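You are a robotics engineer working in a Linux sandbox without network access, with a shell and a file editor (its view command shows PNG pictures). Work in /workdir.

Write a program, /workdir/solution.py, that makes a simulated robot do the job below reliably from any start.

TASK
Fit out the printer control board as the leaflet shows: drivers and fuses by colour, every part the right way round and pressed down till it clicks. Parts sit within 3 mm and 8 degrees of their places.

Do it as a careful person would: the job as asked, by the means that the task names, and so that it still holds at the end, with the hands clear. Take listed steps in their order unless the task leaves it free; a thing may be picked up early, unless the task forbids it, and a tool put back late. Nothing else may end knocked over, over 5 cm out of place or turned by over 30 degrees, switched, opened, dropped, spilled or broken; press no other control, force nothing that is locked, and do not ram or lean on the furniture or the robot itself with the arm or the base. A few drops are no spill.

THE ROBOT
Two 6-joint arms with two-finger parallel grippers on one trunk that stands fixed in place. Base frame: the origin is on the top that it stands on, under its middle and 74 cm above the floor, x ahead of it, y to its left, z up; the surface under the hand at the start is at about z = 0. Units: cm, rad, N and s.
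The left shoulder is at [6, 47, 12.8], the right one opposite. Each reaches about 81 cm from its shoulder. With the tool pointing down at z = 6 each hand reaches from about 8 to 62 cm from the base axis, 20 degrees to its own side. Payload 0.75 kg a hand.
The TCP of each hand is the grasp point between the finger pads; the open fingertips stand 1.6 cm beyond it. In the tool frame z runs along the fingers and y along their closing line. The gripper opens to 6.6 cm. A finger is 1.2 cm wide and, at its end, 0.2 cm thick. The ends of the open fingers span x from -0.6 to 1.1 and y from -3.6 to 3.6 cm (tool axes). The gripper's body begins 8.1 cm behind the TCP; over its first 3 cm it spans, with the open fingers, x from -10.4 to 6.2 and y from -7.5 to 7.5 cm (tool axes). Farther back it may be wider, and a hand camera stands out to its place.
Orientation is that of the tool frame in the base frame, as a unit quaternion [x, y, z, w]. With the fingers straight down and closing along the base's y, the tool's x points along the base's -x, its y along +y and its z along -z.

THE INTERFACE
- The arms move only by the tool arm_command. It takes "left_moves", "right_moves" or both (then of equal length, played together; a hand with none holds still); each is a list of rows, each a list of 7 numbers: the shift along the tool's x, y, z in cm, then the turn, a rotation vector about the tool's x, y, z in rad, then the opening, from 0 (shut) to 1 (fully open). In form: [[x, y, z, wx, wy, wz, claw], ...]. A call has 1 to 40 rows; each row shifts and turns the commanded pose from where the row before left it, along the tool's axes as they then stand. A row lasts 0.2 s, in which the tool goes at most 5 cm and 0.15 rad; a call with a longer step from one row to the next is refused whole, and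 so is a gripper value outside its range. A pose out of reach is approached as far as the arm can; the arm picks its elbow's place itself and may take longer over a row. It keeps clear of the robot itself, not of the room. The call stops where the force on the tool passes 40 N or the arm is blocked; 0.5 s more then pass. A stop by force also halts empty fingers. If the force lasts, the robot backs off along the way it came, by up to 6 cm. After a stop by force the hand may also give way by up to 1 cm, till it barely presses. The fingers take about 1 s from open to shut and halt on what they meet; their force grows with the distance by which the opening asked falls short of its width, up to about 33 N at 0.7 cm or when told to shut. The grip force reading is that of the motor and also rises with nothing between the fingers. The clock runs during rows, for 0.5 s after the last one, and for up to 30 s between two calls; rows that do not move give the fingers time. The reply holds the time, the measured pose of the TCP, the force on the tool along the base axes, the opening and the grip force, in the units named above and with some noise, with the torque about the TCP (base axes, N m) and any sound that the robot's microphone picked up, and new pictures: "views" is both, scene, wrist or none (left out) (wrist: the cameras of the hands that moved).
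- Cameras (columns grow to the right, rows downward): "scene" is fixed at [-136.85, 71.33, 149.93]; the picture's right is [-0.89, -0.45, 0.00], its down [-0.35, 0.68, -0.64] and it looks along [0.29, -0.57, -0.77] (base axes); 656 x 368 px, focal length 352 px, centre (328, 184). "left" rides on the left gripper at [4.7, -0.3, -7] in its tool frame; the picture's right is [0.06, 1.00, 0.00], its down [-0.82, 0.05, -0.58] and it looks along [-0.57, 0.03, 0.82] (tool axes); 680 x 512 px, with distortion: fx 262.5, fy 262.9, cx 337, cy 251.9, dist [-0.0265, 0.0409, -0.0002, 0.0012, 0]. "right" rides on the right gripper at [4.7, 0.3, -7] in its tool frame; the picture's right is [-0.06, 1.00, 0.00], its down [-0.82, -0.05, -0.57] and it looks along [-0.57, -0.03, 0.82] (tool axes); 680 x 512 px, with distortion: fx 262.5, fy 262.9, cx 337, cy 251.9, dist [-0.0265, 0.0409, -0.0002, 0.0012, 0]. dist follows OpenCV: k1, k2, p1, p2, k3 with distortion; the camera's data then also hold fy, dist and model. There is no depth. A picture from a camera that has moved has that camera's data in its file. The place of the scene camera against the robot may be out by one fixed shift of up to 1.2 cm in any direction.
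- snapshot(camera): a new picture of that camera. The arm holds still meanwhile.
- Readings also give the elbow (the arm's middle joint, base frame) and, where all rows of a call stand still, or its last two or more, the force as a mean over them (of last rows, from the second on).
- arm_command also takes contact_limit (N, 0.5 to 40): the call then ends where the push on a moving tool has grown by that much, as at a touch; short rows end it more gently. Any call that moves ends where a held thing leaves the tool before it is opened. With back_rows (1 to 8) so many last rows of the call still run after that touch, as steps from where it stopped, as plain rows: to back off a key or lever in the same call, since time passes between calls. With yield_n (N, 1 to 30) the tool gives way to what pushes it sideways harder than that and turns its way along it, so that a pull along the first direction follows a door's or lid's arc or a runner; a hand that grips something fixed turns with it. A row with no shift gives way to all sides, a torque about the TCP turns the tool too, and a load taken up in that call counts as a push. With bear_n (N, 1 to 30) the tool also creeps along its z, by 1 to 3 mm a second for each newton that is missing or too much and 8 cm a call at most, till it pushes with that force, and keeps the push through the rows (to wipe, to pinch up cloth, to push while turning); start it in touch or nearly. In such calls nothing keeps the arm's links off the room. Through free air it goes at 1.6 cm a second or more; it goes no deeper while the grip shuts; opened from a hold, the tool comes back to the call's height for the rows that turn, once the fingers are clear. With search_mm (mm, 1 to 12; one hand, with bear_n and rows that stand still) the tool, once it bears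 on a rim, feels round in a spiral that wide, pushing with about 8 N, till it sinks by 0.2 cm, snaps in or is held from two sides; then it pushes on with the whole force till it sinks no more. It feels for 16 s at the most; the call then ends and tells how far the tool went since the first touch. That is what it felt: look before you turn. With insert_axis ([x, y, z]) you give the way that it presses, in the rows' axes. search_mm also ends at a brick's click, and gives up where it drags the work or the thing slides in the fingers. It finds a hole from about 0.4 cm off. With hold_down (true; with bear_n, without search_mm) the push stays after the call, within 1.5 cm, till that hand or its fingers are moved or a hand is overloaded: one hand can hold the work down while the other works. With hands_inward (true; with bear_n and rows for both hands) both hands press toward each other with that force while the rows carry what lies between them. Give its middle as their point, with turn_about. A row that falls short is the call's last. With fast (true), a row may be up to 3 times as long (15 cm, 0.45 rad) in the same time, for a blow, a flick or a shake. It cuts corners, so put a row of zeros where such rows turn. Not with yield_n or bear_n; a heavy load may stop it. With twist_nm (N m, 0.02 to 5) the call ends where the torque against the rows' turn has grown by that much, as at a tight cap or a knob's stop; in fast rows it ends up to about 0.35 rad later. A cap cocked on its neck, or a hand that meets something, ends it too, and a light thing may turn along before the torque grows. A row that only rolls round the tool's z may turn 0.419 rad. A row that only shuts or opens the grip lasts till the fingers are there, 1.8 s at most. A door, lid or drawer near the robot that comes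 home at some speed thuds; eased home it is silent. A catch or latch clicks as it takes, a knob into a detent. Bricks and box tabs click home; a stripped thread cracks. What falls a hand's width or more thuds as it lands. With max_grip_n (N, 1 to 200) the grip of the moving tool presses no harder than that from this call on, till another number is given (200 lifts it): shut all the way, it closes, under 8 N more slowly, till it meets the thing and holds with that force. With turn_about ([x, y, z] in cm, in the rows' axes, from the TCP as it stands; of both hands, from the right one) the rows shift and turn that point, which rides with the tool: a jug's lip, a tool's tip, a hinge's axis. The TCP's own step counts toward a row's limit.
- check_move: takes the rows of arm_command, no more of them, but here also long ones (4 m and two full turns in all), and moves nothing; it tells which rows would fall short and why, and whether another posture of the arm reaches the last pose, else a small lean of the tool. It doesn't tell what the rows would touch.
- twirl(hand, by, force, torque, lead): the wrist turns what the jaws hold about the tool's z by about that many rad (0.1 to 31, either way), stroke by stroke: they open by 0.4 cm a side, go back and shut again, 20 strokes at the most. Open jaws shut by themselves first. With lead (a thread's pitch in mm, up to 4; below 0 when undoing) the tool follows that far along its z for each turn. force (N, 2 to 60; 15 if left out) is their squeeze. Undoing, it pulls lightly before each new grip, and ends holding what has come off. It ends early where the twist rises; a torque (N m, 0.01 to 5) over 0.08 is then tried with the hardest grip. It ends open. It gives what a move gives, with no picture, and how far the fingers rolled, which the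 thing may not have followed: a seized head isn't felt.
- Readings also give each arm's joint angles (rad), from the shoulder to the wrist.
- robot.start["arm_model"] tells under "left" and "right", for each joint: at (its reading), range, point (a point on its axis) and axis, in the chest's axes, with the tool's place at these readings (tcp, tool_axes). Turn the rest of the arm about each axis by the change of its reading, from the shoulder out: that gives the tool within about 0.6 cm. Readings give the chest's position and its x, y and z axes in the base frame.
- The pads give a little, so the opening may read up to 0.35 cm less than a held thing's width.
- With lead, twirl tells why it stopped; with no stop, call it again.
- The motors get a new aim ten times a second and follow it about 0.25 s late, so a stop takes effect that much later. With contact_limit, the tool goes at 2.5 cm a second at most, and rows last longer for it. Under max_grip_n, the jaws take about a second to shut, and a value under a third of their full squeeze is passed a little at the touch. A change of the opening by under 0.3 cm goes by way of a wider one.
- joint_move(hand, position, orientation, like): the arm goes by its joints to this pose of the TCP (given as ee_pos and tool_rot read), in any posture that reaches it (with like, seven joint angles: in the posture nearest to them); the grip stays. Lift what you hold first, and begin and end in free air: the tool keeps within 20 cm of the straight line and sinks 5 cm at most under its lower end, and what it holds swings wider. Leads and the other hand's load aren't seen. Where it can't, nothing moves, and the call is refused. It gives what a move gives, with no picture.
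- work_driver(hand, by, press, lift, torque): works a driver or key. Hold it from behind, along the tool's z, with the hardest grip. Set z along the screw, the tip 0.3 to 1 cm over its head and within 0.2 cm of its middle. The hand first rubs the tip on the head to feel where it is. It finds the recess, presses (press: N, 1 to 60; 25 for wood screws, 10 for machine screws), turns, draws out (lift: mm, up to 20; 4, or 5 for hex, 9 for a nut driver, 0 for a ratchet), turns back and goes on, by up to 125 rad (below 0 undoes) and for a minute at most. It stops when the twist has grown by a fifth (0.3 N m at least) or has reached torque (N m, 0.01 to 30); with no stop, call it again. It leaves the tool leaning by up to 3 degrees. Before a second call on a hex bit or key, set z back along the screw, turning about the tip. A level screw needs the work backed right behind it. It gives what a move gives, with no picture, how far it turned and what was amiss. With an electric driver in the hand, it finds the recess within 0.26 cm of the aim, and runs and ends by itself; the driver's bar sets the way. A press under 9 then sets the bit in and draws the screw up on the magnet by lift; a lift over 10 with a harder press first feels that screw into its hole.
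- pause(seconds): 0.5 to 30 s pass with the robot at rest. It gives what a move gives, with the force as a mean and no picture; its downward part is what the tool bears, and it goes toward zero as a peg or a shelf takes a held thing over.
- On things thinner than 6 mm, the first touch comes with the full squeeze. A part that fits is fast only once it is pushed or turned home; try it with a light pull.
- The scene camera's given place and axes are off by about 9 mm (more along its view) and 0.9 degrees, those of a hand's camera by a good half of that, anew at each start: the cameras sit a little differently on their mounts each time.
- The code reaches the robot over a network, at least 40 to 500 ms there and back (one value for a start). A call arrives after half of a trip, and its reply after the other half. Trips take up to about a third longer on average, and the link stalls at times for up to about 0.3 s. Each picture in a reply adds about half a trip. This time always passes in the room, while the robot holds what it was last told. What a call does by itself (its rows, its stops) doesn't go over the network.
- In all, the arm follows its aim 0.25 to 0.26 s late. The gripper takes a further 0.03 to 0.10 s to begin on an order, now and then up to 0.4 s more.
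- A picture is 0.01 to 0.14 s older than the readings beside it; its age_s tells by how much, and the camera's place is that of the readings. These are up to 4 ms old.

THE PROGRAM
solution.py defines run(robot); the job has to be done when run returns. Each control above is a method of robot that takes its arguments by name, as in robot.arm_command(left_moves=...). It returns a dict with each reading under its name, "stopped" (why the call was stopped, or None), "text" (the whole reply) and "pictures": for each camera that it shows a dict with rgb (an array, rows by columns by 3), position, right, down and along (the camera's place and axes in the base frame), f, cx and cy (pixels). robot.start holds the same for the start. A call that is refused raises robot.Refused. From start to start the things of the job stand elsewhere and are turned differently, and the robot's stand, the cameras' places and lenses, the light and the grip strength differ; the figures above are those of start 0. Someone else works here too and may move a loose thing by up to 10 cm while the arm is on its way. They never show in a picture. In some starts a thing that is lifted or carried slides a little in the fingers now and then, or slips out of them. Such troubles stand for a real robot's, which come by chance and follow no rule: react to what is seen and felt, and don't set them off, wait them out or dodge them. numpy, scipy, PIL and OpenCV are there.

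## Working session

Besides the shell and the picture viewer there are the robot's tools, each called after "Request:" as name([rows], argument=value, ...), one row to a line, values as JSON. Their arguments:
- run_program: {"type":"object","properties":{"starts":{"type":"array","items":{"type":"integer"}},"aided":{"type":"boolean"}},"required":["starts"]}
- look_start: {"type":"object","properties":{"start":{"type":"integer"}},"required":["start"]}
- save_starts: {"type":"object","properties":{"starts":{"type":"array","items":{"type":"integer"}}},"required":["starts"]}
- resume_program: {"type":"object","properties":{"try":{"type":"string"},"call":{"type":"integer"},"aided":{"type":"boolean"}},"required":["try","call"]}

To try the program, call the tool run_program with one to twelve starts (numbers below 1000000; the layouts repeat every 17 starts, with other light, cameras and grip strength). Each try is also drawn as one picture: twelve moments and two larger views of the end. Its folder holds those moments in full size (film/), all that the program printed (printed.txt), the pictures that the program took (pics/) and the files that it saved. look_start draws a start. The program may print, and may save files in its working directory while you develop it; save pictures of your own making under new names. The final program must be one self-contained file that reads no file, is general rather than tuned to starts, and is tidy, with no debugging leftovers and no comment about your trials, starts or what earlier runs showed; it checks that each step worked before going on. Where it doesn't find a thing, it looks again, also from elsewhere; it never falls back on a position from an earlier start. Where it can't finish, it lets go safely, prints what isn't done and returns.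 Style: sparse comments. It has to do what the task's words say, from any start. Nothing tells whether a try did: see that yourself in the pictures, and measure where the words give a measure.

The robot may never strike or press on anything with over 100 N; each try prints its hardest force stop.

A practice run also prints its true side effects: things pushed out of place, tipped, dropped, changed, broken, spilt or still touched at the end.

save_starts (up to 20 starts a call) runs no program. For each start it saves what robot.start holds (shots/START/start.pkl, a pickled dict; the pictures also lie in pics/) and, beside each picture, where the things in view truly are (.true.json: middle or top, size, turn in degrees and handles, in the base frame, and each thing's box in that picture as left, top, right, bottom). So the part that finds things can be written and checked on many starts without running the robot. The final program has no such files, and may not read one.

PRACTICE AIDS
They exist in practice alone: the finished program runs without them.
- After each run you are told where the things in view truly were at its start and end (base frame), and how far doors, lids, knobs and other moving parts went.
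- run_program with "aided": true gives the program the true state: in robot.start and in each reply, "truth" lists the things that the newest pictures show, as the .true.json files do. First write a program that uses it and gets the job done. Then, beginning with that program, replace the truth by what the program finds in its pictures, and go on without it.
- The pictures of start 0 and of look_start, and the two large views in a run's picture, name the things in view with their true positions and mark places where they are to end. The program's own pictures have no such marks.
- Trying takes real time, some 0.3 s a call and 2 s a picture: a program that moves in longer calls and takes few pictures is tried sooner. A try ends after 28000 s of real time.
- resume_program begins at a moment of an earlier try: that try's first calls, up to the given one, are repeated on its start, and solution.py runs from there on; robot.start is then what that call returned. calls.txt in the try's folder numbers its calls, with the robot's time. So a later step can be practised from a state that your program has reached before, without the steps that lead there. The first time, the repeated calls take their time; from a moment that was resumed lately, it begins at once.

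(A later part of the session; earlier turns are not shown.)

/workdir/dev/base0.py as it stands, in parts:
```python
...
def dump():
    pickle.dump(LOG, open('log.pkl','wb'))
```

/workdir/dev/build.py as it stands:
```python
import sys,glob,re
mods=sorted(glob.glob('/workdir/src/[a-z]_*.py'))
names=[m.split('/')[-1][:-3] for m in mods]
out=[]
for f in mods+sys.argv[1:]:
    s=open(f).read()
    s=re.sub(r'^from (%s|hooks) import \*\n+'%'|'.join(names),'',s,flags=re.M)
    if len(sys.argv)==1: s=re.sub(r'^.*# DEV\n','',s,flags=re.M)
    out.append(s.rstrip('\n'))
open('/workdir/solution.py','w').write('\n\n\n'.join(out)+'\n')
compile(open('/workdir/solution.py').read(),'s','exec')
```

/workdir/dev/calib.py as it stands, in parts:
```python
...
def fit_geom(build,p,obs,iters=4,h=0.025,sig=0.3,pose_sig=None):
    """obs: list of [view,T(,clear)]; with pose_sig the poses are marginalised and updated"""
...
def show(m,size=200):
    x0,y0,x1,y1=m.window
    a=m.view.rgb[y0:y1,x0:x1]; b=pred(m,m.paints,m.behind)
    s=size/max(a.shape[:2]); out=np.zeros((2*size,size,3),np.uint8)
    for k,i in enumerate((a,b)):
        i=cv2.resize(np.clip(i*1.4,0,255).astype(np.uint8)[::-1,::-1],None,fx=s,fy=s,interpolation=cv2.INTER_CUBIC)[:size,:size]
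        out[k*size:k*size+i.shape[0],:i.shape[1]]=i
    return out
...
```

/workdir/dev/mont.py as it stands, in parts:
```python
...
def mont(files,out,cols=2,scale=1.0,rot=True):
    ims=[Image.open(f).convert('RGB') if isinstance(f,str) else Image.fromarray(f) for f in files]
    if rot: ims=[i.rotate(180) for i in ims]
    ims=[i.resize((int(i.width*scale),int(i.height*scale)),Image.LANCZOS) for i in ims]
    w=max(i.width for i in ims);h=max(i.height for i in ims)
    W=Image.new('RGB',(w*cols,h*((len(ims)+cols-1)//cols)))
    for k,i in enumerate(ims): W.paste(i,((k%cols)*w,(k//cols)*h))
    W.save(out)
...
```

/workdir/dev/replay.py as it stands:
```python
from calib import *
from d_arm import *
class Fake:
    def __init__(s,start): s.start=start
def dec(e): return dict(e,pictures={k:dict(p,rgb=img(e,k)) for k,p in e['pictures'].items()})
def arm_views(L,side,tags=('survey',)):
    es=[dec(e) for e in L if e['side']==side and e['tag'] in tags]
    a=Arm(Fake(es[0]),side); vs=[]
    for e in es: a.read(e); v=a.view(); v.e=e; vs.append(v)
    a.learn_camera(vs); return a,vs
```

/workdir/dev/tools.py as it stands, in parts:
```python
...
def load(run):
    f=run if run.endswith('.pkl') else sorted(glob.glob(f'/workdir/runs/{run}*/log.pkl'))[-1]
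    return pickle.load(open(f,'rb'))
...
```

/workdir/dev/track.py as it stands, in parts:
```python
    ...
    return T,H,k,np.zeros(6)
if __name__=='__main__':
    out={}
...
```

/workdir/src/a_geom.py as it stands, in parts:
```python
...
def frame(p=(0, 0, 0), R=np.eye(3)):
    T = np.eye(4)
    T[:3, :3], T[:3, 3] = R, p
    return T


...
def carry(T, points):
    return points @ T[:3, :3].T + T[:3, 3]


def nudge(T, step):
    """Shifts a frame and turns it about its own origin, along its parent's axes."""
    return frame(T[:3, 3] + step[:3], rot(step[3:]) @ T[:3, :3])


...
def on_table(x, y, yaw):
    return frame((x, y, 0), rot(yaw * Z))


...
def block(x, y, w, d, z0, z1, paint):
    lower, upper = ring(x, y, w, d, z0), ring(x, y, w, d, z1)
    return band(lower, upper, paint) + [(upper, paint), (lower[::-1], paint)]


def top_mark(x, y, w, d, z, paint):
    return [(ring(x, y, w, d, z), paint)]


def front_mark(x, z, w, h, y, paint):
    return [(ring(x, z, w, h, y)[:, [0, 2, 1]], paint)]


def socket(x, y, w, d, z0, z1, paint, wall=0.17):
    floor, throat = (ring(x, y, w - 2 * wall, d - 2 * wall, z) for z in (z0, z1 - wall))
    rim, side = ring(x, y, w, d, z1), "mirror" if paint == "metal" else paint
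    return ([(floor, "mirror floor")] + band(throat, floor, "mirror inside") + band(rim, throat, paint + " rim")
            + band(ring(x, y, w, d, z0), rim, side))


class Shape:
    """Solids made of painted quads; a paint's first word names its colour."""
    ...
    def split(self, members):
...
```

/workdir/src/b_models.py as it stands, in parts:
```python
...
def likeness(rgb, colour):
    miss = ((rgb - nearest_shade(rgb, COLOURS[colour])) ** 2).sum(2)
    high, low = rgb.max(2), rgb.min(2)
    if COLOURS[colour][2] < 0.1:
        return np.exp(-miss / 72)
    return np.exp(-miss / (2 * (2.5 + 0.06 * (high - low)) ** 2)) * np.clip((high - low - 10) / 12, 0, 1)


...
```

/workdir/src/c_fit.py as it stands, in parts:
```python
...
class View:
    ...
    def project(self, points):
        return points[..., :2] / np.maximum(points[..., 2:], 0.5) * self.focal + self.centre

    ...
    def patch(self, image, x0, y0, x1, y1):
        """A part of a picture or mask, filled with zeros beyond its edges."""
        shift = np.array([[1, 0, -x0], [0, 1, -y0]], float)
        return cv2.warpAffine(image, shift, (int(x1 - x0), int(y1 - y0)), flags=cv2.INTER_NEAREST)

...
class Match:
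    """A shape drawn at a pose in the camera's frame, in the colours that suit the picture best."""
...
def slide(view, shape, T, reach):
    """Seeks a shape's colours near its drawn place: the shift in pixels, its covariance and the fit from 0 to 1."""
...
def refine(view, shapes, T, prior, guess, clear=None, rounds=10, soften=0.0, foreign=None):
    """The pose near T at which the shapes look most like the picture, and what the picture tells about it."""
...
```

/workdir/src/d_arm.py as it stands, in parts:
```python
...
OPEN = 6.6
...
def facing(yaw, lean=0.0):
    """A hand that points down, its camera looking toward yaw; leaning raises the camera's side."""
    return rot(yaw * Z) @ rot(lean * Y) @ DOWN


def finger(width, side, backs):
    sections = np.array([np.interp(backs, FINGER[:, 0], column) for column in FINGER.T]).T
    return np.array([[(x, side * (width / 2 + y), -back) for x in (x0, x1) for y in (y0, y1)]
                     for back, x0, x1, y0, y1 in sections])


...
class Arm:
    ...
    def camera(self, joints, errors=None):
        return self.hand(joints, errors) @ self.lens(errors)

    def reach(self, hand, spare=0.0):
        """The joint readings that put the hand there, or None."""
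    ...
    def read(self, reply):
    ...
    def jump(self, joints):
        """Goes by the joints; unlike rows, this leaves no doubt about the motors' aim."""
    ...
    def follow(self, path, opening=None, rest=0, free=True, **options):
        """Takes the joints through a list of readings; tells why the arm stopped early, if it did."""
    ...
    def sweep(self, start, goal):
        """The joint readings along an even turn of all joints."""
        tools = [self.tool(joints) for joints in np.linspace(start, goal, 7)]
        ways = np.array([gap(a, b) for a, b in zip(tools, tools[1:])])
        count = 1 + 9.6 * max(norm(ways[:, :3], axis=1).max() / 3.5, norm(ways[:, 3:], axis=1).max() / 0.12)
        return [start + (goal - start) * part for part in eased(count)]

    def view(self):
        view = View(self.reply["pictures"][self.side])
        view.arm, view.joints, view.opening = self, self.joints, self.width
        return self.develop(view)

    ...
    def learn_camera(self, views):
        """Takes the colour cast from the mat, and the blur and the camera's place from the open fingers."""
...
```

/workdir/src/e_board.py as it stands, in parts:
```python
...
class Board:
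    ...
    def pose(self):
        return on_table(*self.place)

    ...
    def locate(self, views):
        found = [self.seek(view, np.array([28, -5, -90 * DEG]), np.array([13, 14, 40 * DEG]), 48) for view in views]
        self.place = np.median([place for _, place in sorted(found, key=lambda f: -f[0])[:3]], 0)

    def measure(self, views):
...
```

```bash
cd /workdir; cat > src/f_space.py <<'E'
from e_board import *

# ---------------------------------------------------------------- free space and ways through it

# Balls (x, y, z, radius) that cover the gripper's rail, camera, bracket and wrist.
BODY = np.array([(x, y, -9.2, 0.8) for x in (-2.1, 1.4) for y in np.linspace(-7.3, 7.3, 9)]
                + [(x, y, z, 0.8) for x, z in ((3.5, -9), (5, -8.5), (5.7, -9.6)) for y in (-0.9, 0.9)]
                + [(x, y, z, 1.2) for x, z in ((-5, -10.3), (-7.3, -10.5), (-9.4, -11), (-10.7, -13), (-11, -15.5))
                   for y in (-2.6, 0, 2.6)]
                + [(0, y, -11.5, 2.2) for y in (-6, 6)] + [(0, 0, z, 5.2) for z in (-15, -19, -23)])


def hand_balls(width):
    rings = np.vstack([finger(width, side, (0, 0.4, 0.9, 1.5, 2.2, 3, 4, 5.2, 6.8)) for side in (-1, 1)])
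    points = np.vstack([rings.reshape(-1, 3), ((rings[:, :2] + rings[:, 2:]) / 2).reshape(-1, 3)])
    return np.vstack([np.c_[points, -0.05 * points[:, 2]], BODY])


class Space:
    """Obstacles as boxes, each a frame with its least and most corner."""

    def __init__(self, boxes):
        self.axes = np.array([T[:3, :3] for T, _, _ in boxes])
        self.middles = np.array([carry(T, np.add(lo, hi) / 2) for T, lo, hi in boxes])
        self.halves = np.array([np.subtract(hi, lo) / 2 for _, lo, hi in boxes])

    def distances(self, points, which=slice(None)):
        beyond = abs((points - self.middles[which, None]) @ self.axes[which]) - self.halves[which, None]
        return norm(np.maximum(beyond, 0), axis=2) + np.minimum(beyond.max(2), 0)

    def room(self, T, balls, enough=3.0):
        """How far balls that ride with a frame stay from the nearest obstacle."""
        points = carry(T, balls[:, :3])
        extent = (abs(self.axes) @ self.halves[..., None])[..., 0] + enough
        near = (abs(points - self.middles[:, None]) < extent[:, None] + balls[:, 3:]).all(2)
        boxes, used = near.any(1), near.any(0)
        return (self.distances(points[used], boxes) - balls[used, 3]).min(initial=enough)


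def lifted(arm, joints, height, righting):
    """Joint readings that bring a hand up to a height, upright by a share, and in as far as it must come."""
    hand = arm.hand(joints)
    inward = (np.array([24, 22 * arm.sign, 0]) - hand[:3, 3]) * (1, 1, 0)
    for pull in 0.35 * righting + np.arange(0, 0.6, 0.03):
        shift = pull * inward + max(height - hand[2, 3], 0) * Z
        found = arm.reach(nudge(hand, np.r_[shift, righting * np.cross(Z, hand[:3, 2])]))
        if found is not None and abs(found - joints).max() < 2:
            return found
    return joints - 0.02 * max(height - hand[2, 3], 0) * np.eye(6)[1]


def route(arm, goal, space, opening):
    """The lowest way to the goal that keeps the hand and its load well clear."""
    balls = np.vstack([hand_balls(arm.width), hand_balls(opening), np.c_[arm.load, np.zeros(len(arm.load))]])
    ends = [arm.hand(joints) for joints in (arm.joints, goal)]
    rooms, tips = np.array([space.room(end, balls) for end in ends]), np.array(ends)[:, :3, 3]
    best = (-np.inf, [])
    for height, righting in ((0, 0), (5, 0), (8, 0), (11, 0), (10, 0.4), (14, 0.7), (19, 1)):
        stops = [arm.joints, *(lifted(arm, joints, height, righting) for joints in (arm.joints, goal)), goal]
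        path = [q for a, b in zip(stops, stops[1:]) if norm(b - a) > 1e-3 for q in arm.sweep(a, b)] or [goal]
        hands = [arm.hand(q) for a, b in zip([arm.joints] + path, path) for q in ((a + b) / 2, b)]
        spare = min(space.room(hand, balls) - min(2, *(rooms - 0.3 + 0.2 * norm(tips - hand[:3, 3], axis=1)))
                    for hand in hands)
        best = max(best, (spare, path), key=lambda option: option[0])
        if spare >= 0:
            break
    return best[1]
E
cat > dev/hooks.py <<'E'
import pickle, time, traceback
np.set_printoptions(precision=2, suppress=True, linewidth=200)
LOG = []


def note(tag, **data):
    LOG[-1].setdefault("notes", []).append((tag, data))


def pack(reply):
    e = dict(reply)
    e["pictures"] = {k: dict(v, rgb=cv2.imencode('.jpg', np.asarray(v['rgb'])[..., ::-1], [1, 96, cv2.IMWRITE_JPEG_SAMPLING_FACTOR, cv2.IMWRITE_JPEG_SAMPLING_FACTOR_444])[1]) for k, v in reply.get("pictures", {}).items()}
    return e


class Recorder:
    def __init__(self, robot):
        self.robot, self.start, self.Refused = robot, robot.start, robot.Refused
        LOG.append(dict(pack(robot.start), call="start", args={}))

    def __getattr__(self, name):
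        def call(**args):
            reply = getattr(self.robot, name)(**args)
            LOG.append(dict(pack(reply), call=name, args=args))
            return reply
        return call


def recorded(job):
    def run(robot):
        t, c = time.time(), time.process_time()
        try:
            job(Recorder(robot))
        except Exception:
            print(traceback.format_exc()[-900:])
        finally:
            pickle.dump(LOG, open("log.pkl", "wb"))
            print("calls", len(LOG), "pics", sum(len(e["pictures"]) for e in LOG), "real %.0f cpu %.0f" % (time.time() - t, time.process_time() - c))
    return run
E
cat > dev/x0.py <<'E'
from f_space import *
from hooks import *
cv2.setNumThreads(1)
FIXED = [(np.eye(4), (-50, -99, -5), (99, 99, 0)), (np.eye(4), (-9, -6.5, 0), (4.5, 6.5, 40)),
         (np.eye(4), (-8, 39, 0), (13, 55, 18)), (np.eye(4), (-8, -55, 0), (13, -39, 18))]
SURVEY = {"left": [(37, 28), (37, 17), (37, 6), (17, 6), (17, 17), (19, 26)],
          "right": [(37, -42), (37, -31), (37, -20), (37, -9), (16, -9), (14, -20), (16, -29), (24, -41)]}
TRUTH = {}
def truth():
    for e in LOG:
        for t in e.get('truth', []):
            key = t['name'] if t['name'] != 'heat sink' else 'heat sink %d %d' % tuple(np.round(t['centre'][:2]))
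            TRUTH[key] = t
    return TRUTH
def space(skip=None):
    boxes = list(FIXED)
    for k, t in TRUTH.items():
        if k == skip or 'size' not in t: continue
        s = np.array(t['size']) / 2; T = frame(t['centre'], rot(t['yaw'] * DEG * Z))
        if 'leaflet' in k: boxes.append((T @ frame((0, -s[1], -s[2]), rot(-27 * DEG * X)), (-21, 0, 0), (21, 10, 30)))
        else: boxes.append((T, -s, s) if t['tilt'] < 10 else (T, [-s.max()] * 3, [s.max()] * 3))
    if board.place is not None: boxes.append((board.pose, (-11, -7, 0), (11, 7, 2.6)))
    return Space(boxes)
def go(arm, q, opening=OPEN, look=True):
    if arm.follow(route(arm, q, space(), opening), opening, rest=1, views='wrist' if look else 'none'): print('STOP', arm.reply['stopped'])
    if look:
        note('view', side=arm.side, joints=arm.joints); return arm.view()
def park(arm): return arm.reach(frame((27, 36 * arm.sign, 20), facing(-arm.sign * 60 * DEG)))
def aimed(point, R, spot): return frame(point - R @ spot, R)
def startup(robot):
    global board, arms
    arms = [Arm(robot, s) for s in ('left', 'right')]; board = Board(arms); views = []
    for a in arms: a.jump(park(a))
    for a in arms:
        vs = [go(a, a.reach(frame((x, y, 15.5), facing(-a.sign * 90 * DEG)))) for x, y in SURVEY[a.side]]
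        a.learn_camera(vs); vs = [v for v, (x, y) in zip(vs, SURVEY[a.side]) if abs(y) < 21]
        board.locate(vs)
        for yaw, lean, roll in ((-90, -25, 0), (-90, 25, 0), (-10, 0, -15), (20, -15, 10), (-160, -10, 15)):
            R = rot(roll * a.sign * DEG * X * 0) @ facing(yaw * a.sign * DEG, lean * DEG) @ rot(roll * a.sign * DEG * -X)
            q = a.reach(aimed(board.pose[:3, 3] + (0, 3 * a.sign, 2), R, np.array([2.5, 0, 8])))
            if q is None: print('no', a.side, yaw, lean, roll)
            else: vs.append(go(a, q))
        views += vs; go(a, park(a), look=False)
    k = board.measure(views); print('board', board.place * [1, 1, 57.3], k, board.weight.round(1))
    note('calib', place=board.place, arms={a.side: dict(errors=a.errors, gain=a.gain, blur=a.blur, mount=a.mount) for a in arms})
    truth()
E
cat > dev/x1.py <<'E'
def job(robot):
    startup(robot)
    done = set()
    for a in arms:
        for k, t in sorted(TRUTH.items(), key=lambda kt: kt[1]['centre'][0]):
            kind = next((w for w in ('holder', 'motor driver', 'heat sink', 'fuse', 'wide', 'narrow', 'relay', 'radio', 'stick', 'card') if w in k), None)
            c = np.array(t['centre'])
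            if kind is None or (c[1] > 0) != (a.side == 'left') or ((kind, t['tilt'] > 45) in done and kind != 'holder'): continue
            done.add((kind, t['tilt'] > 45)); sp = space(); n = 0
            for yaw, leans in ((-150, (-45, -30, 0)), (-90, (0,)), (-45, (-50, -40, -25)), (20, (-45, -30, 0)), (70, (-20, 0))):
                for lean, d in itertools.product(leans if kind != 'holder' else (0,), (2, 3.5, 5) if kind != 'holder' else (7,)):
                    T = aimed(c, facing(yaw * a.sign * DEG, lean * DEG), np.array([.5, 0, d])); q = a.reach(T)
                    if q is not None and sp.room(T, hand_balls(OPEN)) > .7:
                        go(a, q); note('part', name=k, truth=t); n += 1
                        note('miss', e=gap(a.hand(), T), bias=a.bias, way=a.way)
                        break
            print(k, n, end='; ')
        go(a, park(a), look=False)
run = recorded(job)
E
./py dev/build.py dev/hooks.py dev/x0.py dev/x1.py
```

```text
(no output)
```

Request:
run_program(starts=[12,3,6], aided=true)

```text
start 12: the program ran to its end; ended at 532 s after 102 calls; force stops 0; side effects: none; picture: runs/011_start12/film.png
truly, at the start (base frame, cm): purple motor driver middle [28.1, 21.0, 1.2], turned -117.0 degrees; red motor driver middle [42.5, 5.3, 0.6], turned 94.0 degrees; yellow motor driver middle [35.2, 15.0, 0.9], turned -100.0 degrees; pink motor driver middle [20.5, 13.9, 0.6], turned 27.0 degrees; brown fuse middle [26.4, -32.3, 0.3], turned 128.0 degrees; wide terminal plug middle [41.2, -8.5, 1.2], turned 86.0 degrees; radio module middle [24.3, -7.6, 1.5], turned -55.0 degrees; memory card middle [23.5, 23.5, 2.2], turned -117.0 degrees; heat sink middle [42.9, 10.2, 0.8], turned -88.0 degrees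; heat sink middle [35.9, -3.8, 0.8], turned -98.0 degrees; heat sink middle [39.5, -14.3, 0.8], turned 75.0 degrees; heat sink middle [35.2, 4.1, 0.8], turned 156.0 degrees; retaining cap middle [33.2, 30.5, 0.8], turned -90.0 degrees; driver holder middle [27.4, 18.7, 0.9], turned -117.0 degrees; idler gear middle [26.4, 32.5, 0.8], turned -90.0 degrees; fuse holder middle [26.7, -23.3, 0.7], turned -90.0 degrees
truly, at the end (base frame, cm): purple motor driver middle [28.1, 21.0, 1.2], turned -117.0 degrees; red motor driver middle [42.5, 5.3, 0.6], turned 94.0 degrees; yellow motor driver middle [35.2, 15.0, 0.9], turned -100.0 degrees; brown fuse middle [26.4, -32.3, 0.3], turned 128.0 degrees; red fuse middle [3.3, -22.9, 0.3], turned -172.0 degrees; wide terminal plug middle [41.2, -8.5, 1.2], turned 86.0 degrees; narrow terminal plug middle [11.5, -31.3, 1.2], turned -118.0 degrees; relay middle [14.9, -17.3, 0.8], turned 90.0 degrees; radio module middle [24.3, -7.6, 1.5], turned -55.0 degrees; heat sink middle [42.9, 10.2, 0.8], turned -88.0 degrees; heat sink middle [35.9, -3.8, 0.8], turned -98.0 degrees; heat sink middle [39.5, -14.3, 0.8], turned 75.0 degrees; heat sink middle [35.2, 4.1, 0.8], turned 156.0 degrees; idler gear middle [26.4, 32.5, 0.8], turned -90.0 degrees; large gear middle [19.2, 38.0, 0.8], turned -90.0 degrees; spur gear middle [33.7, 37.5, 0.6], turned -90.0 degrees
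no left -90 25 0
no right -90 25 0
board [ 23.77  -3.93 -90.34] 8 [0.8 0.8 0.7 0.9 0.9 0.8 0.8 0.8 0.8 0.9 1.  0.6 0.9 0.9 0.9 0.8]
pink motor driver 4; memory stick 5; memory card 5; driver holder 5; purple motor driver 5; heat sink 35 4 5; shaft holder 4; red fuse 5; narrow terminal plug 3; relay 5; radio module 5; fuse holder 5; wide terminal plug 5; calls 103 pics 86 real 495 cpu 18

start 3: the program ran to its end; ended at 461 s after 92 calls; force stops 0; side effects: none; picture: runs/011_start3/film.png
truly, at the start (base frame, cm): purple motor driver middle [25.8, 19.8, 0.6], turned -11.0 degrees; red motor driver middle [28.9, 10.5, 1.2], turned -109.0 degrees; yellow motor driver middle [33.4, 16.6, 1.0], turned 29.0 degrees; pink motor driver middle [24.8, 4.9, 0.6], turned 103.0 degrees; wide terminal plug middle [31.5, -5.2, 1.4], turned 164.0 degrees; relay middle [35.3, -37.5, 1.5], turned 151.0 degrees; radio module middle [43.2, -20.2, 0.8], turned -126.0 degrees; heat sink middle [42.1, 14.6, 0.8], turned -5.0 degrees; heat sink middle [36.2, -8.9, 0.8], turned -165.0 degrees; heat sink middle [35.2, -0.3, 0.8], turned -120.0 degrees; heat sink middle [44.5, -30.9, 0.8], turned -77.0 degrees; fuse holder middle [26.7, -28.3, 0.7], turned -90.0 degrees; driver holder middle [26.7, 11.0, 0.9], turned -90.0 degrees; leaflet middle [57.7, -12.2, 13.3], turned -90.0 degrees; retaining cap middle [33.2, 25.5, 0.8], turned -90.0 degrees; idler gear middle [26.4, 27.5, 0.8], turned -90.0 degrees
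truly, at the end (base frame, cm): purple motor driver middle [25.8, 19.8, 0.6], turned -11.0 degrees; yellow motor driver middle [33.4, 16.6, 1.0], turned 29.0 degrees; brown fuse middle [7.8, -29.0, 0.3], turned -50.0 degrees; red fuse middle [18.2, -29.7, 0.6], turned 0.0 degrees; blue fuse middle [12.5, -17.3, 0.3], turned -6.0 degrees; wide terminal plug middle [31.5, -5.2, 1.4], turned 164.0 degrees; relay middle [35.3, -37.5, 1.5], turned 151.0 degrees; radio module middle [43.6, -14.8, 0.6], turned -134.0 degrees; heat sink middle [42.1, 14.6, 0.8], turned -5.0 degrees; heat sink middle [36.2, -8.9, 0.8], turned -165.0 degrees; heat sink middle [35.2, -0.3, 0.8], turned -120.0 degrees; heat sink middle [44.5, -30.9, 0.8], turned -77.0 degrees; large gear middle [19.2, 33.0, 0.8], turned -90.0 degrees; fuse holder middle [26.7, -28.3, 0.7], turned -90.0 degrees; idler gear middle [26.4, 27.5, 0.8], turned -90.0 degrees; spur gear middle [33.7, 32.5, 0.6], turned -90.0 degrees
no left -90 25 0
no left 20 -15 10
board [ 24.18  -8.7  -90.19] 7 [0.8 0.8 0.8 0.6 0.7 0.9 0.7 0.8 0.9 0.9 0.8 0.9 0.7 0.8 0.9]
memory card 5; memory stick 5; pink motor driver 5; driver holder 5; heat sink 42 15 5; brown fuse 4; narrow terminal plug 4; fuse holder 5; wide terminal plug 5; relay 5; radio module 5; calls 93 pics 78 real 439 cpu 16

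start 6: the program ran to its end; ended at 460 s after 93 calls; force stops 0; side effects: none; picture: runs/011_start6/film.png
truly, at the start (base frame, cm): purple motor driver middle [34.0, 7.1, 1.2], turned -132.0 degrees; red motor driver middle [39.9, -8.7, 0.6], turned -142.0 degrees; yellow motor driver middle [37.5, 11.8, 1.2], turned 91.0 degrees; pink motor driver middle [29.5, 2.9, 0.8], turned -122.0 degrees; brown fuse middle [21.5, -37.8, 0.3], turned -165.0 degrees; red fuse middle [37.0, -42.7, 0.3], turned -92.0 degrees; wide terminal plug middle [44.0, -23.8, 1.2], turned -1.0 degrees; narrow terminal plug middle [45.0, -6.9, 1.2], turned 59.0 degrees; relay middle [41.1, -15.4, 1.5], turned -53.0 degrees; radio module middle [31.1, -20.9, 0.8], turned -126.0 degrees; memory card middle [26.5, 14.7, 2.2], turned -92.0 degrees; memory stick middle [26.3, 9.3, 2.9], turned -92.0 degrees; heat sink middle [43.5, 8.9, 0.8], turned 14.0 degrees; driver holder middle [32.0, 11.9, 0.9], turned -92.0 degrees; retaining cap middle [38.2, 25.5, 0.8], turned -90.0 degrees; drive yoke middle [24.7, 24.8, 1.2], turned -90.0 degrees
truly, at the end (base frame, cm): purple motor driver middle [34.0, 7.1, 1.2], turned -132.0 degrees; red motor driver middle [39.9, -8.7, 0.6], turned -142.0 degrees; yellow motor driver middle [37.5, 11.8, 1.2], turned 91.0 degrees; pink motor driver middle [29.5, 2.9, 0.8], turned -122.0 degrees; brown fuse middle [21.5, -37.8, 0.3], turned -165.0 degrees; red fuse middle [37.0, -42.7, 0.3], turned -92.0 degrees; blue fuse middle [4.1, -15.8, 0.3], turned 14.0 degrees; wide terminal plug middle [44.0, -23.8, 1.2], turned -1.0 degrees; narrow terminal plug middle [45.0, -6.9, 1.2], turned 59.0 degrees; relay middle [41.1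, -15.4, 1.5], turned -53.0 degrees; radio module middle [31.1, -20.9, 0.8], turned -126.0 degrees; memory card middle [26.5, 14.7, 2.2], turned -92.0 degrees; memory stick middle [26.3, 9.3, 2.9], turned -92.0 degrees; heat sink middle [43.5, 8.9, 0.8], turned 14.0 degrees; small gear middle [30.7, 34.5, 0.8], turned -90.0 degrees; large gear middle [24.2, 33.0, 0.8], turned -90.0 degrees
no left -90 25 0
no left 20 -15 10
board [ 28.81  -8.32 -89.78] 7 [0.8 0.9 0.8 0.9 1.  1.  0.9 1.  0.6 0.9 0.9 0.9 0.8 0.9 0.7]
heat sink 16 2 4; memory stick 5; memory card 5; pink motor driver 5; driver holder 5; blue fuse 4; radio module 5; fuse holder 5; relay 5; wide terminal plug 5; narrow terminal plug 5; calls 94 pics 78 real 432 cpu 17
```

```bash
cd /workdir; for n in 12 3 6; do cp runs/011_start$n/log.pkl data/011_start$n.pkl; done; ls -la data/011*; python - <<'E'
s=open('dev/hooks.py').read()
s=s.replace("            reply = getattr(self.robot, name)(**args)\n            LOG.append(dict(pack(reply), call=name, args=args))","            t = time.time()\n            reply = getattr(self.robot, name)(**args)\n            LOG.append(dict(pack(reply), call=name, args=args, real=time.time() - t))")
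open('dev/hooks.py','w').write(s)
E
cat >> dev/replay.py <<'E'
def notes(e,tag): return [d for t,d in e.get('notes',[]) if t==tag]
class Run:
    def __init__(s,f):
        s.L=L=load(f); s.arms={k:Arm(Fake(L[0]),k) for k in('left','right')}
        c=[d for e in L for d in notes(e,'calib')][-1]; s.place=c['place']; s.B=on_table(*s.place)
        for k,a in s.arms.items(): a.__dict__.update(c['arms'][k])
    def view(s,i):
        e=dec(s.L[i]); a=s.arms[[k for k in e['pictures'] if k!='scene'][0]]; a.read(e); v=a.view(); v.cam=a.camera(v.joints); v.e=e; v.i=i; return v
    def tagged(s,tag): return [(i,d) for i,e in enumerate(s.L) for d in notes(e,tag)]
def crop(v,p,r=48,size=190,gam=.75):
    x,y=v.project(carry(inv(v.cam),np.array(p,float))).astype(int)
    return cv2.resize(np.clip(255*(v.patch(v.rgb,x-r,y-r,x+r,y+r)/215)**gam,0,255).astype(np.uint8),(size,size),interpolation=cv2.INTER_CUBIC)
E
cat > tmp/a.py <<'E'
from replay import *
r=Run('/workdir/data/011_start12.pkl')
ims=[crop(r.view(i),d['truth']['centre'],52) for i,d in r.tagged('part') if 'holder' not in d['name']]
mont(ims,'tmp/m.png',10)
for n in(12,3,6):
    r=Run(f'/workdir/data/011_start{n}.pkl')
    E=np.array([d['e'] for i,d in r.tagged('miss')])*[10,10,10,57,57,57]; print(np.median(abs(E),0),abs(E).max(0))
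    B=np.array([d['bias'] for i,d in r.tagged('miss')])*1e3; print(B.mean(0),B.std(0))
print(B[:12].round(1))
print([len(list(e['args'].values())[0]) for e in r.L[3:60]])
E
./py tmp/a.py
```

```text
-rw-r--r-- 1 agent agent 9183002 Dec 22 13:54 data/011_start12.pkl
-rw-r--r-- 1 agent agent 8156695 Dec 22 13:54 data/011_start3.pkl
-rw-r--r-- 1 agent agent 8222833 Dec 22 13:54 data/011_start6.pkl
[0.735 0.937 1.074 0.224 0.248 0.166] [5.167 3.905 4.221 0.799 0.737 0.698]
[-0.057  2.334  2.582 -2.231  1.49   1.589] [2.635 3.221 4.296 4.278 4.514 4.28 ]
[0.997 0.977 1.141 0.249 0.18  0.21 ] [3.861 5.279 7.875 1.317 0.887 0.606]
[-1.112  1.492  2.497 -1.488  2.59   1.063] [2.548 3.64  4.848 4.642 4.418 4.532]
[0.99  0.772 0.899 0.203 0.199 0.227] [5.055 4.147 4.837 0.798 1.702 0.68 ]
[-1.56   3.018  1.247 -3.177  0.091 -0.063] [2.058 5.209 9.028 5.825 5.481 5.877]
[[ -0.8   6.3  -6.9   5.8   4.2  -2.6]
 [ -2.3   5.   -1.2  -0.8   0.7   4.8]
 [ -0.9   4.4  -2.1   2.3   1.7  -0.4]
 [ -0.6   6.9  -7.3  -4.5   6.1   4.9]
 [  0.1   7.2  -0.6   1.2   1.    0.7]
 [ -1.3   7.2  -2.    1.    3.1  -0.4]
 [ -4.6   7.2  -0.5  -5.2   3.1  -3.6]
 [ -4.    5.4  -9.2  -4.5   7.3   1.2]
 [ -1.6   4.6  -5.1  -2.5   1.4  -0.7]
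 [  5.    6.5  -3.9   0.8   1.9   7.2]
 [ -2.3   6.5  -3.2  -0.3   2.4   0.6]
 [ -4.3   6.5  -3.4  25.3   2.4 -30.5]]
[9, 7, 7, 11, 7, 6, 17, 21, 36, 25, 9, 7, 7, 7, 12, 7, 6, 9, 15, 15, 24, 14, 40, 6, 26, 29, 25, 27, 14, 40, 27, 25, 35, 19, 14, 40, 26, 25, 34, 19, 17, 40, 25, 25, 25, 19, 17, 40, 14, 15, 12, 17, 13, 32, 34, 40, 13]
```

View /workdir/tmp/m.png

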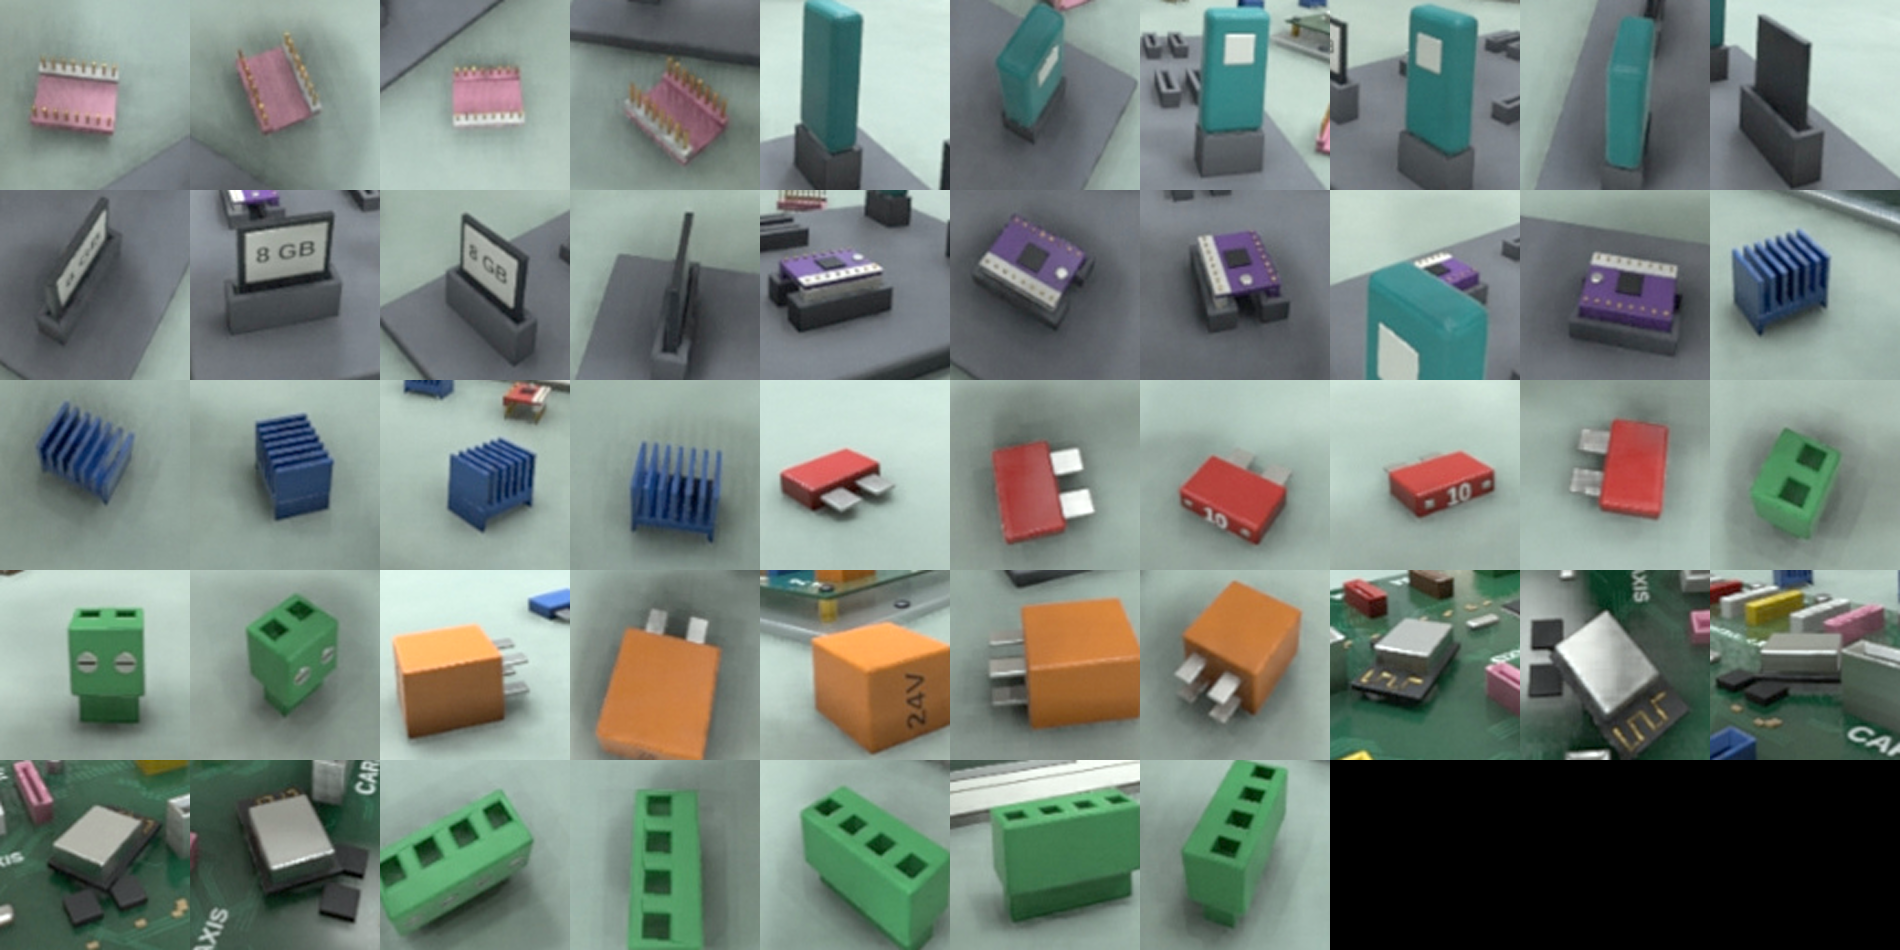

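```bash
cd /workdir; cat > dev/cal_parts.py <<'E'
from replay import *
def driver(p,c='purple'):
    w,d,h0,h1,h2,hw,sw,cw,ch,py,pin=p
    return Shape([block(x,(i-3.5)*.254,pin,pin,0,h0,'gold') for x in(-.635,.635) for i in range(8)]
      +[block(-.635,0,hw,d,h0,h1,'white head'),block(.635,0,hw,d,h0,h1,c+' head'),
        block(0,0,w,d,h1,h2,c)+top_mark((sw-w)/2,0,sw,d,h2,'white'),block(0,0,cw,cw,h2,ch,'black'),block(0,py,.22,.22,h2,ch,'metal')])
def sink(p):
    w,d,h0,h1,h2,lw,fw,fx=p
    return Shape([block(s*(w-lw)/2,0,lw,d,0,h0,'blue') for s in(-1,1)]+[block(0,0,w,d,h0,h1,'blue base')]+[block(i*fx,0,fw,d,h1,h2,'blue' if abs(i)==3 else 'blue fin') for i in range(-3,4)])
def fuse(p,c='red'):
    w,d,h0,h1,by,bd=p
    return Shape([block(0,s*by,.08,bd,0,h0,'metal') for s in(-1,1)]+[block(0,0,w,d,h0,h1,c)+top_mark(0,0,.32,.55,h1,'mirror')])
def plug(p,n=2):
    w,d,h0,h1,fw,fd,hw,pitch,sz,sw=p; xs=(np.arange(n)-(n-1)/2)*pitch
    return Shape([block(0,0,fw,fd,0,h0,'green foot'),block(0,0,w,d,h0,h1,'green')+[top_mark(x,0,hw,hw,h1,'hole')[0] for x in xs]+[front_mark(x,sz,sw,sw,-d/2-.03,'metal')[0] for x in xs]])
def relay(p):
    w,d,h0,h1,bx,by,bd=p
    return Shape([block(a*bx,b*by,.08,bd,0,h0,'metal') for a in(-1,1) for b in(-1,1)]+[block(0,0,w,d,h0,h1,'orange')])
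def radio(p):
    w,d,h0,h1,h2,cx,cw,cd,fw,fd,px,ax,aw,ad=p
    return Shape([block(0,0,fw,fd,0,h0,'black foot'),block(px,0,w,d,h0,h1,'black')+top_mark(ax,0,aw,ad,h1,'mirror'),block(cx,0,cw,cd,h1,h2,'metal')])
def stick(p):
    w,d,h0,h1,lz,lw,lh,sw,sd,sh=p
    return Shape([socket(0,0,sw,sd,0,min(sh,h0),'grey'),block(0,0,w,d,h0,h1,'teal')+front_mark(0,lz,lw,lh,-d/2,'white')])
def card(p):
    w,d,h1,lz,lw,lh,sw,sd,sh=p
    return Shape([block(0,0,sw,sd,0,sh,'grey'),block(0,0,w,d,sh,h1,'black')+front_mark(0,lz,lw,lh,-d/2,'white')])
KINDS={'motor driver':(driver,[1.54,2.03,.6,.85,1.01,.25,.38,.6,1.1,-.7,.07],1.1),'heat sink':(sink,[1.9,1.4,.3,.6,1.6,.17,.1,.29],1.6),
 'fuse':(fuse,[.5,1.9,.65,1.9,.47,.5],1.9),'narrow':(plug,[1.5,1.2,.8,2.3,1.3,.7,.42,.75,1.5,.36],2.3),'wide':(lambda p:plug(p,4),[3,1.2,.8,2.3,2.8,.7,.42,.75,1.5,.36],2.3),
 'relay':(relay,[1.6,2,.7,2.9,.35,.45,.4],2.9),'radio':(radio,[2.6,1.6,.85,1.,1.5,-.3,1.7,1.3,1,.5,0,.95,.4,1.2],1.5),
 'stick':(stick,[1.8,.8,1.2,4.5,3.5,.9,.9,1.66,.87,1.0],4.5),'card':(card,[2.4,.21,3.2,2.2,2,1.6,2.88,.62,1.2],3.2)}
RESTS=[np.eye(3),rot(np.pi*X),rot(np.pi/2*X),rot(-np.pi/2*X),rot(np.pi/2*Y),rot(-np.pi/2*Y)]
def spin(R): return block_diag(R[:3,:3],R[:3,:3])
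def fuse_views(vs,sh,T,Ts=None,slack=(.12,.005),rounds=4):
    S=np.diag(np.repeat(slack,3)**2.)
    for r in range(rounds):
        A=np.eye(6)*.1;b=np.zeros(6);out=[]
        for k,v in enumerate(vs):
            g=inv(v.cam)@T; t=g if Ts is None else Ts[k]
            if Ts is None:
                f=slide(v,sh,g,22)
                if f: t=nudge(g,np.r_[f[0]/v.focal*g[2,3],0,0,0,0])
            t,H=refine(v,[sh],t,inv(S*(1 if r>1 else 30)),g,soften=1. if r==0 else 0,foreign=getattr(v,'fg',None)); out.append(t)
            W=spin(v.cam)@inv(inv(H+1e-3*np.eye(6))+S)@spin(v.cam).T; A+=W;b+=W@gap(v.cam@t,T)
        T=nudge(T,np.linalg.solve(A,b)); Ts=out
    return T,Ts
def cost(vs,sh,Ts):
    ms=[Match(v,sh,t,v.clear) for v,t in zip(vs,Ts)]
    return np.mean([np.log1p((m.residual**2).sum(1)/300).mean() for m in ms if m.seen])
if __name__=='__main__':
  runs=[Run(f'/workdir/data/011_start{n}.pkl') for n in(12,3,6)]; ims=[]
  for kind in sys.argv[2:]:
    build,p,h=KINDS[kind]; inst=[]
    for r in runs:
        by={}
        for i,d in r.tagged('part'):
            if kind in d['name'] and 'holder' not in d['name']: by.setdefault(d['name'],[]).append((i,d['truth']))
        for name,l in by.items():
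            vs=[r.view(i) for i,_ in l]; t=l[0][1]; c=name.split()[0]
            t=min([u for u in vs[-1].e['truth'] if u['name']==t['name']]or[t],key=lambda u:norm(np.subtract(u['centre'],t['centre'])))
            if norm(np.subtract(t['centre'],l[0][1]['centre']))>1: continue
            sh=build(p,c) if c in COLOURS else build(p)
            main=max(set(sh.colours)-{'gold'},key=lambda c:COLOURS[c][2])
            if COLOURS[main][2]>.1:
                for v in vs: v.fg=1-likeness(v.rgb,main)
            if t['tilt']<5: Rs=[rot(t['yaw']*DEG*Z)]
            elif t['tilt']>80: Rs=[rot((t['yaw']+a)*DEG*Z)@R for a in(0,90,180,270) for R in RESTS if abs(R[2,2]-np.cos(t['tilt']*DEG))<.3]
            else: continue
            def sc(R):
                T=frame(t['centre']-R@(0,0,h/2),R); return sum((slide(v,sh,inv(v.cam)@T,22)or(0,0,0))[2] for v in vs),T
            T=max(map(sc,Rs),key=lambda a:a[0])[1]
            T,Ts=fuse_views(vs,sh,T); inst.append([vs,T,Ts,t])
    for it in range(3):
        obs=[[v,t] for vs,T,Ts,_ in inst for v,t in zip(vs,Ts)]
        p,sd=fit_geom(build,p,obs,iters=2,h=.015,pose_sig=[.05,.05,.02,.01,.01,.01]); k=0
        for I in inst:
            I[1],I[2]=fuse_views(I[0],build(p),I[1],[o[1] for o in obs[k:k+len(I[0])]],rounds=3); k+=len(I[0])
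    print(kind,p.round(3).tolist(),sd.max().round(3))
    for vs,T,Ts,t in inst:
        E=np.array([gap(v.cam@u,T)[:3] for v,u in zip(vs,Ts)])
        print('   ',t['centre'],t['tilt'],(carry(T,np.array([0,0,h/2]))-t['centre']).round(2),'scatter',E.std(0).round(2))
    obs=[[v,t] for vs,T,Ts,_ in inst for v,t in zip(vs,Ts)]
    ims+=[show(Match(v,build(p),t,v.clear,foreign=getattr(v,'fg',None)),150) for v,t in [obs[int(j)] for j in np.linspace(0,len(obs)-1,10)]]
  mont(ims,f'tmp/m{sys.argv[1]}.png',10,rot=False)
E
time (./py dev/cal_parts.py 0 'motor driver' 'heat sink' fuse narrow & ./py dev/cal_parts.py 1 wide relay radio stick card; wait)
```

```text
motor driver [1.543, 2.041, 0.532, 0.839, 0.96, 0.258, 0.369, 0.569, 1.035, -0.789, 0.071] 0.007
    [20.5, 13.9, 0.6] 180 [ 0.21 -0.38 -0.24] scatter [0.01 0.03 0.04]
    [28.1, 21.0, 1.2] 0 [ 0.39 -0.51  0.09] scatter [0.19 0.16 0.19]
    [24.8, 4.9, 0.6] 0 [ 0.43 -0.23 -0.27] scatter [0.13 0.1  0.26]
heat sink [1.893, 1.352, 0.035, 0.527, 1.593, 0.083, 0.103, 0.297] 0.023
    [35.2, 4.1, 0.8] 0 [ 0.19 -0.48 -0.02] scatter [0.05 0.07 0.1 ]
    [42.1, 14.6, 0.8] 0 [ 0.66 -0.32 -0.19] scatter [0.03 0.07 0.05]
    [16.2, 1.7, 0.8] 0 [0.11 0.07 0.06] scatter [0.03 0.06 0.07]
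fuse [0.462, 1.902, 0.627, 1.882, 0.473, 0.505] 0.003
    [3.3, -22.9, 0.3] 90 [-0.03 -0.24 -0.36] scatter [0.22 0.11 0.07]
    [7.8, -29.0, 0.3] 90 [ 0.47 -0.23 -0.37] scatter [0.15 0.15 0.05]
    [4.1, -15.8, 0.3] 90 [ 0.17  0.21 -0.29] scatter [0.16 0.1  0.05]
narrow [1.493, 1.26, 0.784, 2.246, 1.296, 0.683, 0.442, 0.765, 1.458, 0.367] 0.007
    [11.5, -31.3, 1.2] 0 [-0.15 -0.33 -0.14] scatter [0.03 0.04 0.08]
    [13.4, -3.9, 0.8] 90 [ 0.42 -0.14 -0.16] scatter [0.04 0.06 0.08]
    [45.0, -6.9, 1.2] 0 [ 0.04  0.22 -0.12] scatter [0.04 0.02 0.06]
wide [2.995, 1.25, 0.823, 2.268, 2.753, 0.729, 0.424, 0.764, 1.541, 0.392] 0.007
    [41.2, -8.5, 1.2] 0 [-0.03 -0.53 -0.1 ] scatter [0.04 0.07 0.04]
    [44.0, -23.8, 1.2] 0 [ 0.03  0.18 -0.12] scatter [0.06 0.03 0.06]
relay [1.554, 2.013, 0.722, 2.936, 0.362, 0.462, 0.383] 0.004
    [14.9, -17.3, 0.8] 90 [ 0.1  -0.35 -0.3 ] scatter [0.18 0.1  0.04]
    [35.3, -37.5, 1.5] 0 [ 0.43 -0.24 -0.34] scatter [0.15 0.19 0.08]
    [41.1, -15.4, 1.5] 0 [ 0.16  0.26 -0.41] scatter [0.17 0.13 0.05]
radio [2.423, 1.524, 0.9, 1.034, 1.547, -0.279, 1.647, 1.306, 0.716, 0.498, 0.055, 1.038, 0.397, 1.292] 0.049
    [24.3, -7.6, 1.5] 1 [ 0.11 -0.49 -0.37] scatter [0.29 0.57 0.46]
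stick [1.718, 0.799, 1.207, 4.554, 3.577, 0.873, 0.886, 1.873, 1.004, 1.02] 0.007
    [21.1, 18.7, 2.9] 0 [ 0.5  -0.52 -0.43] scatter [0.4  0.32 0.06]
    [21.1, 8.2, 2.9] 0 [ 0.56 -0.37 -0.45] scatter [0.3  0.26 0.14]
    [26.3, 9.3, 2.9] 0 [ 0.14  0.06 -0.42] scatter [0.45 0.3  0.08]
card [2.325, 0.191, 3.174, 2.276, 2.058, 1.521, 2.945, 0.727, 1.173] 0.004
    [23.5, 23.5, 2.2] 0 [ 0.36 -0.3  -0.06] scatter [0.12 0.16 0.21]
    [21.1, 13.6, 2.2] 0 [ 0.59 -0.22 -0.2 ] scatter [0.09 0.14 0.27]
    [26.5, 14.7, 2.2] 0 [-0.01  0.09 -0.11] scatter [0.04 0.12 0.21]
real	0m35.963s
user	0m59.099s
sys	0m0.527s
```

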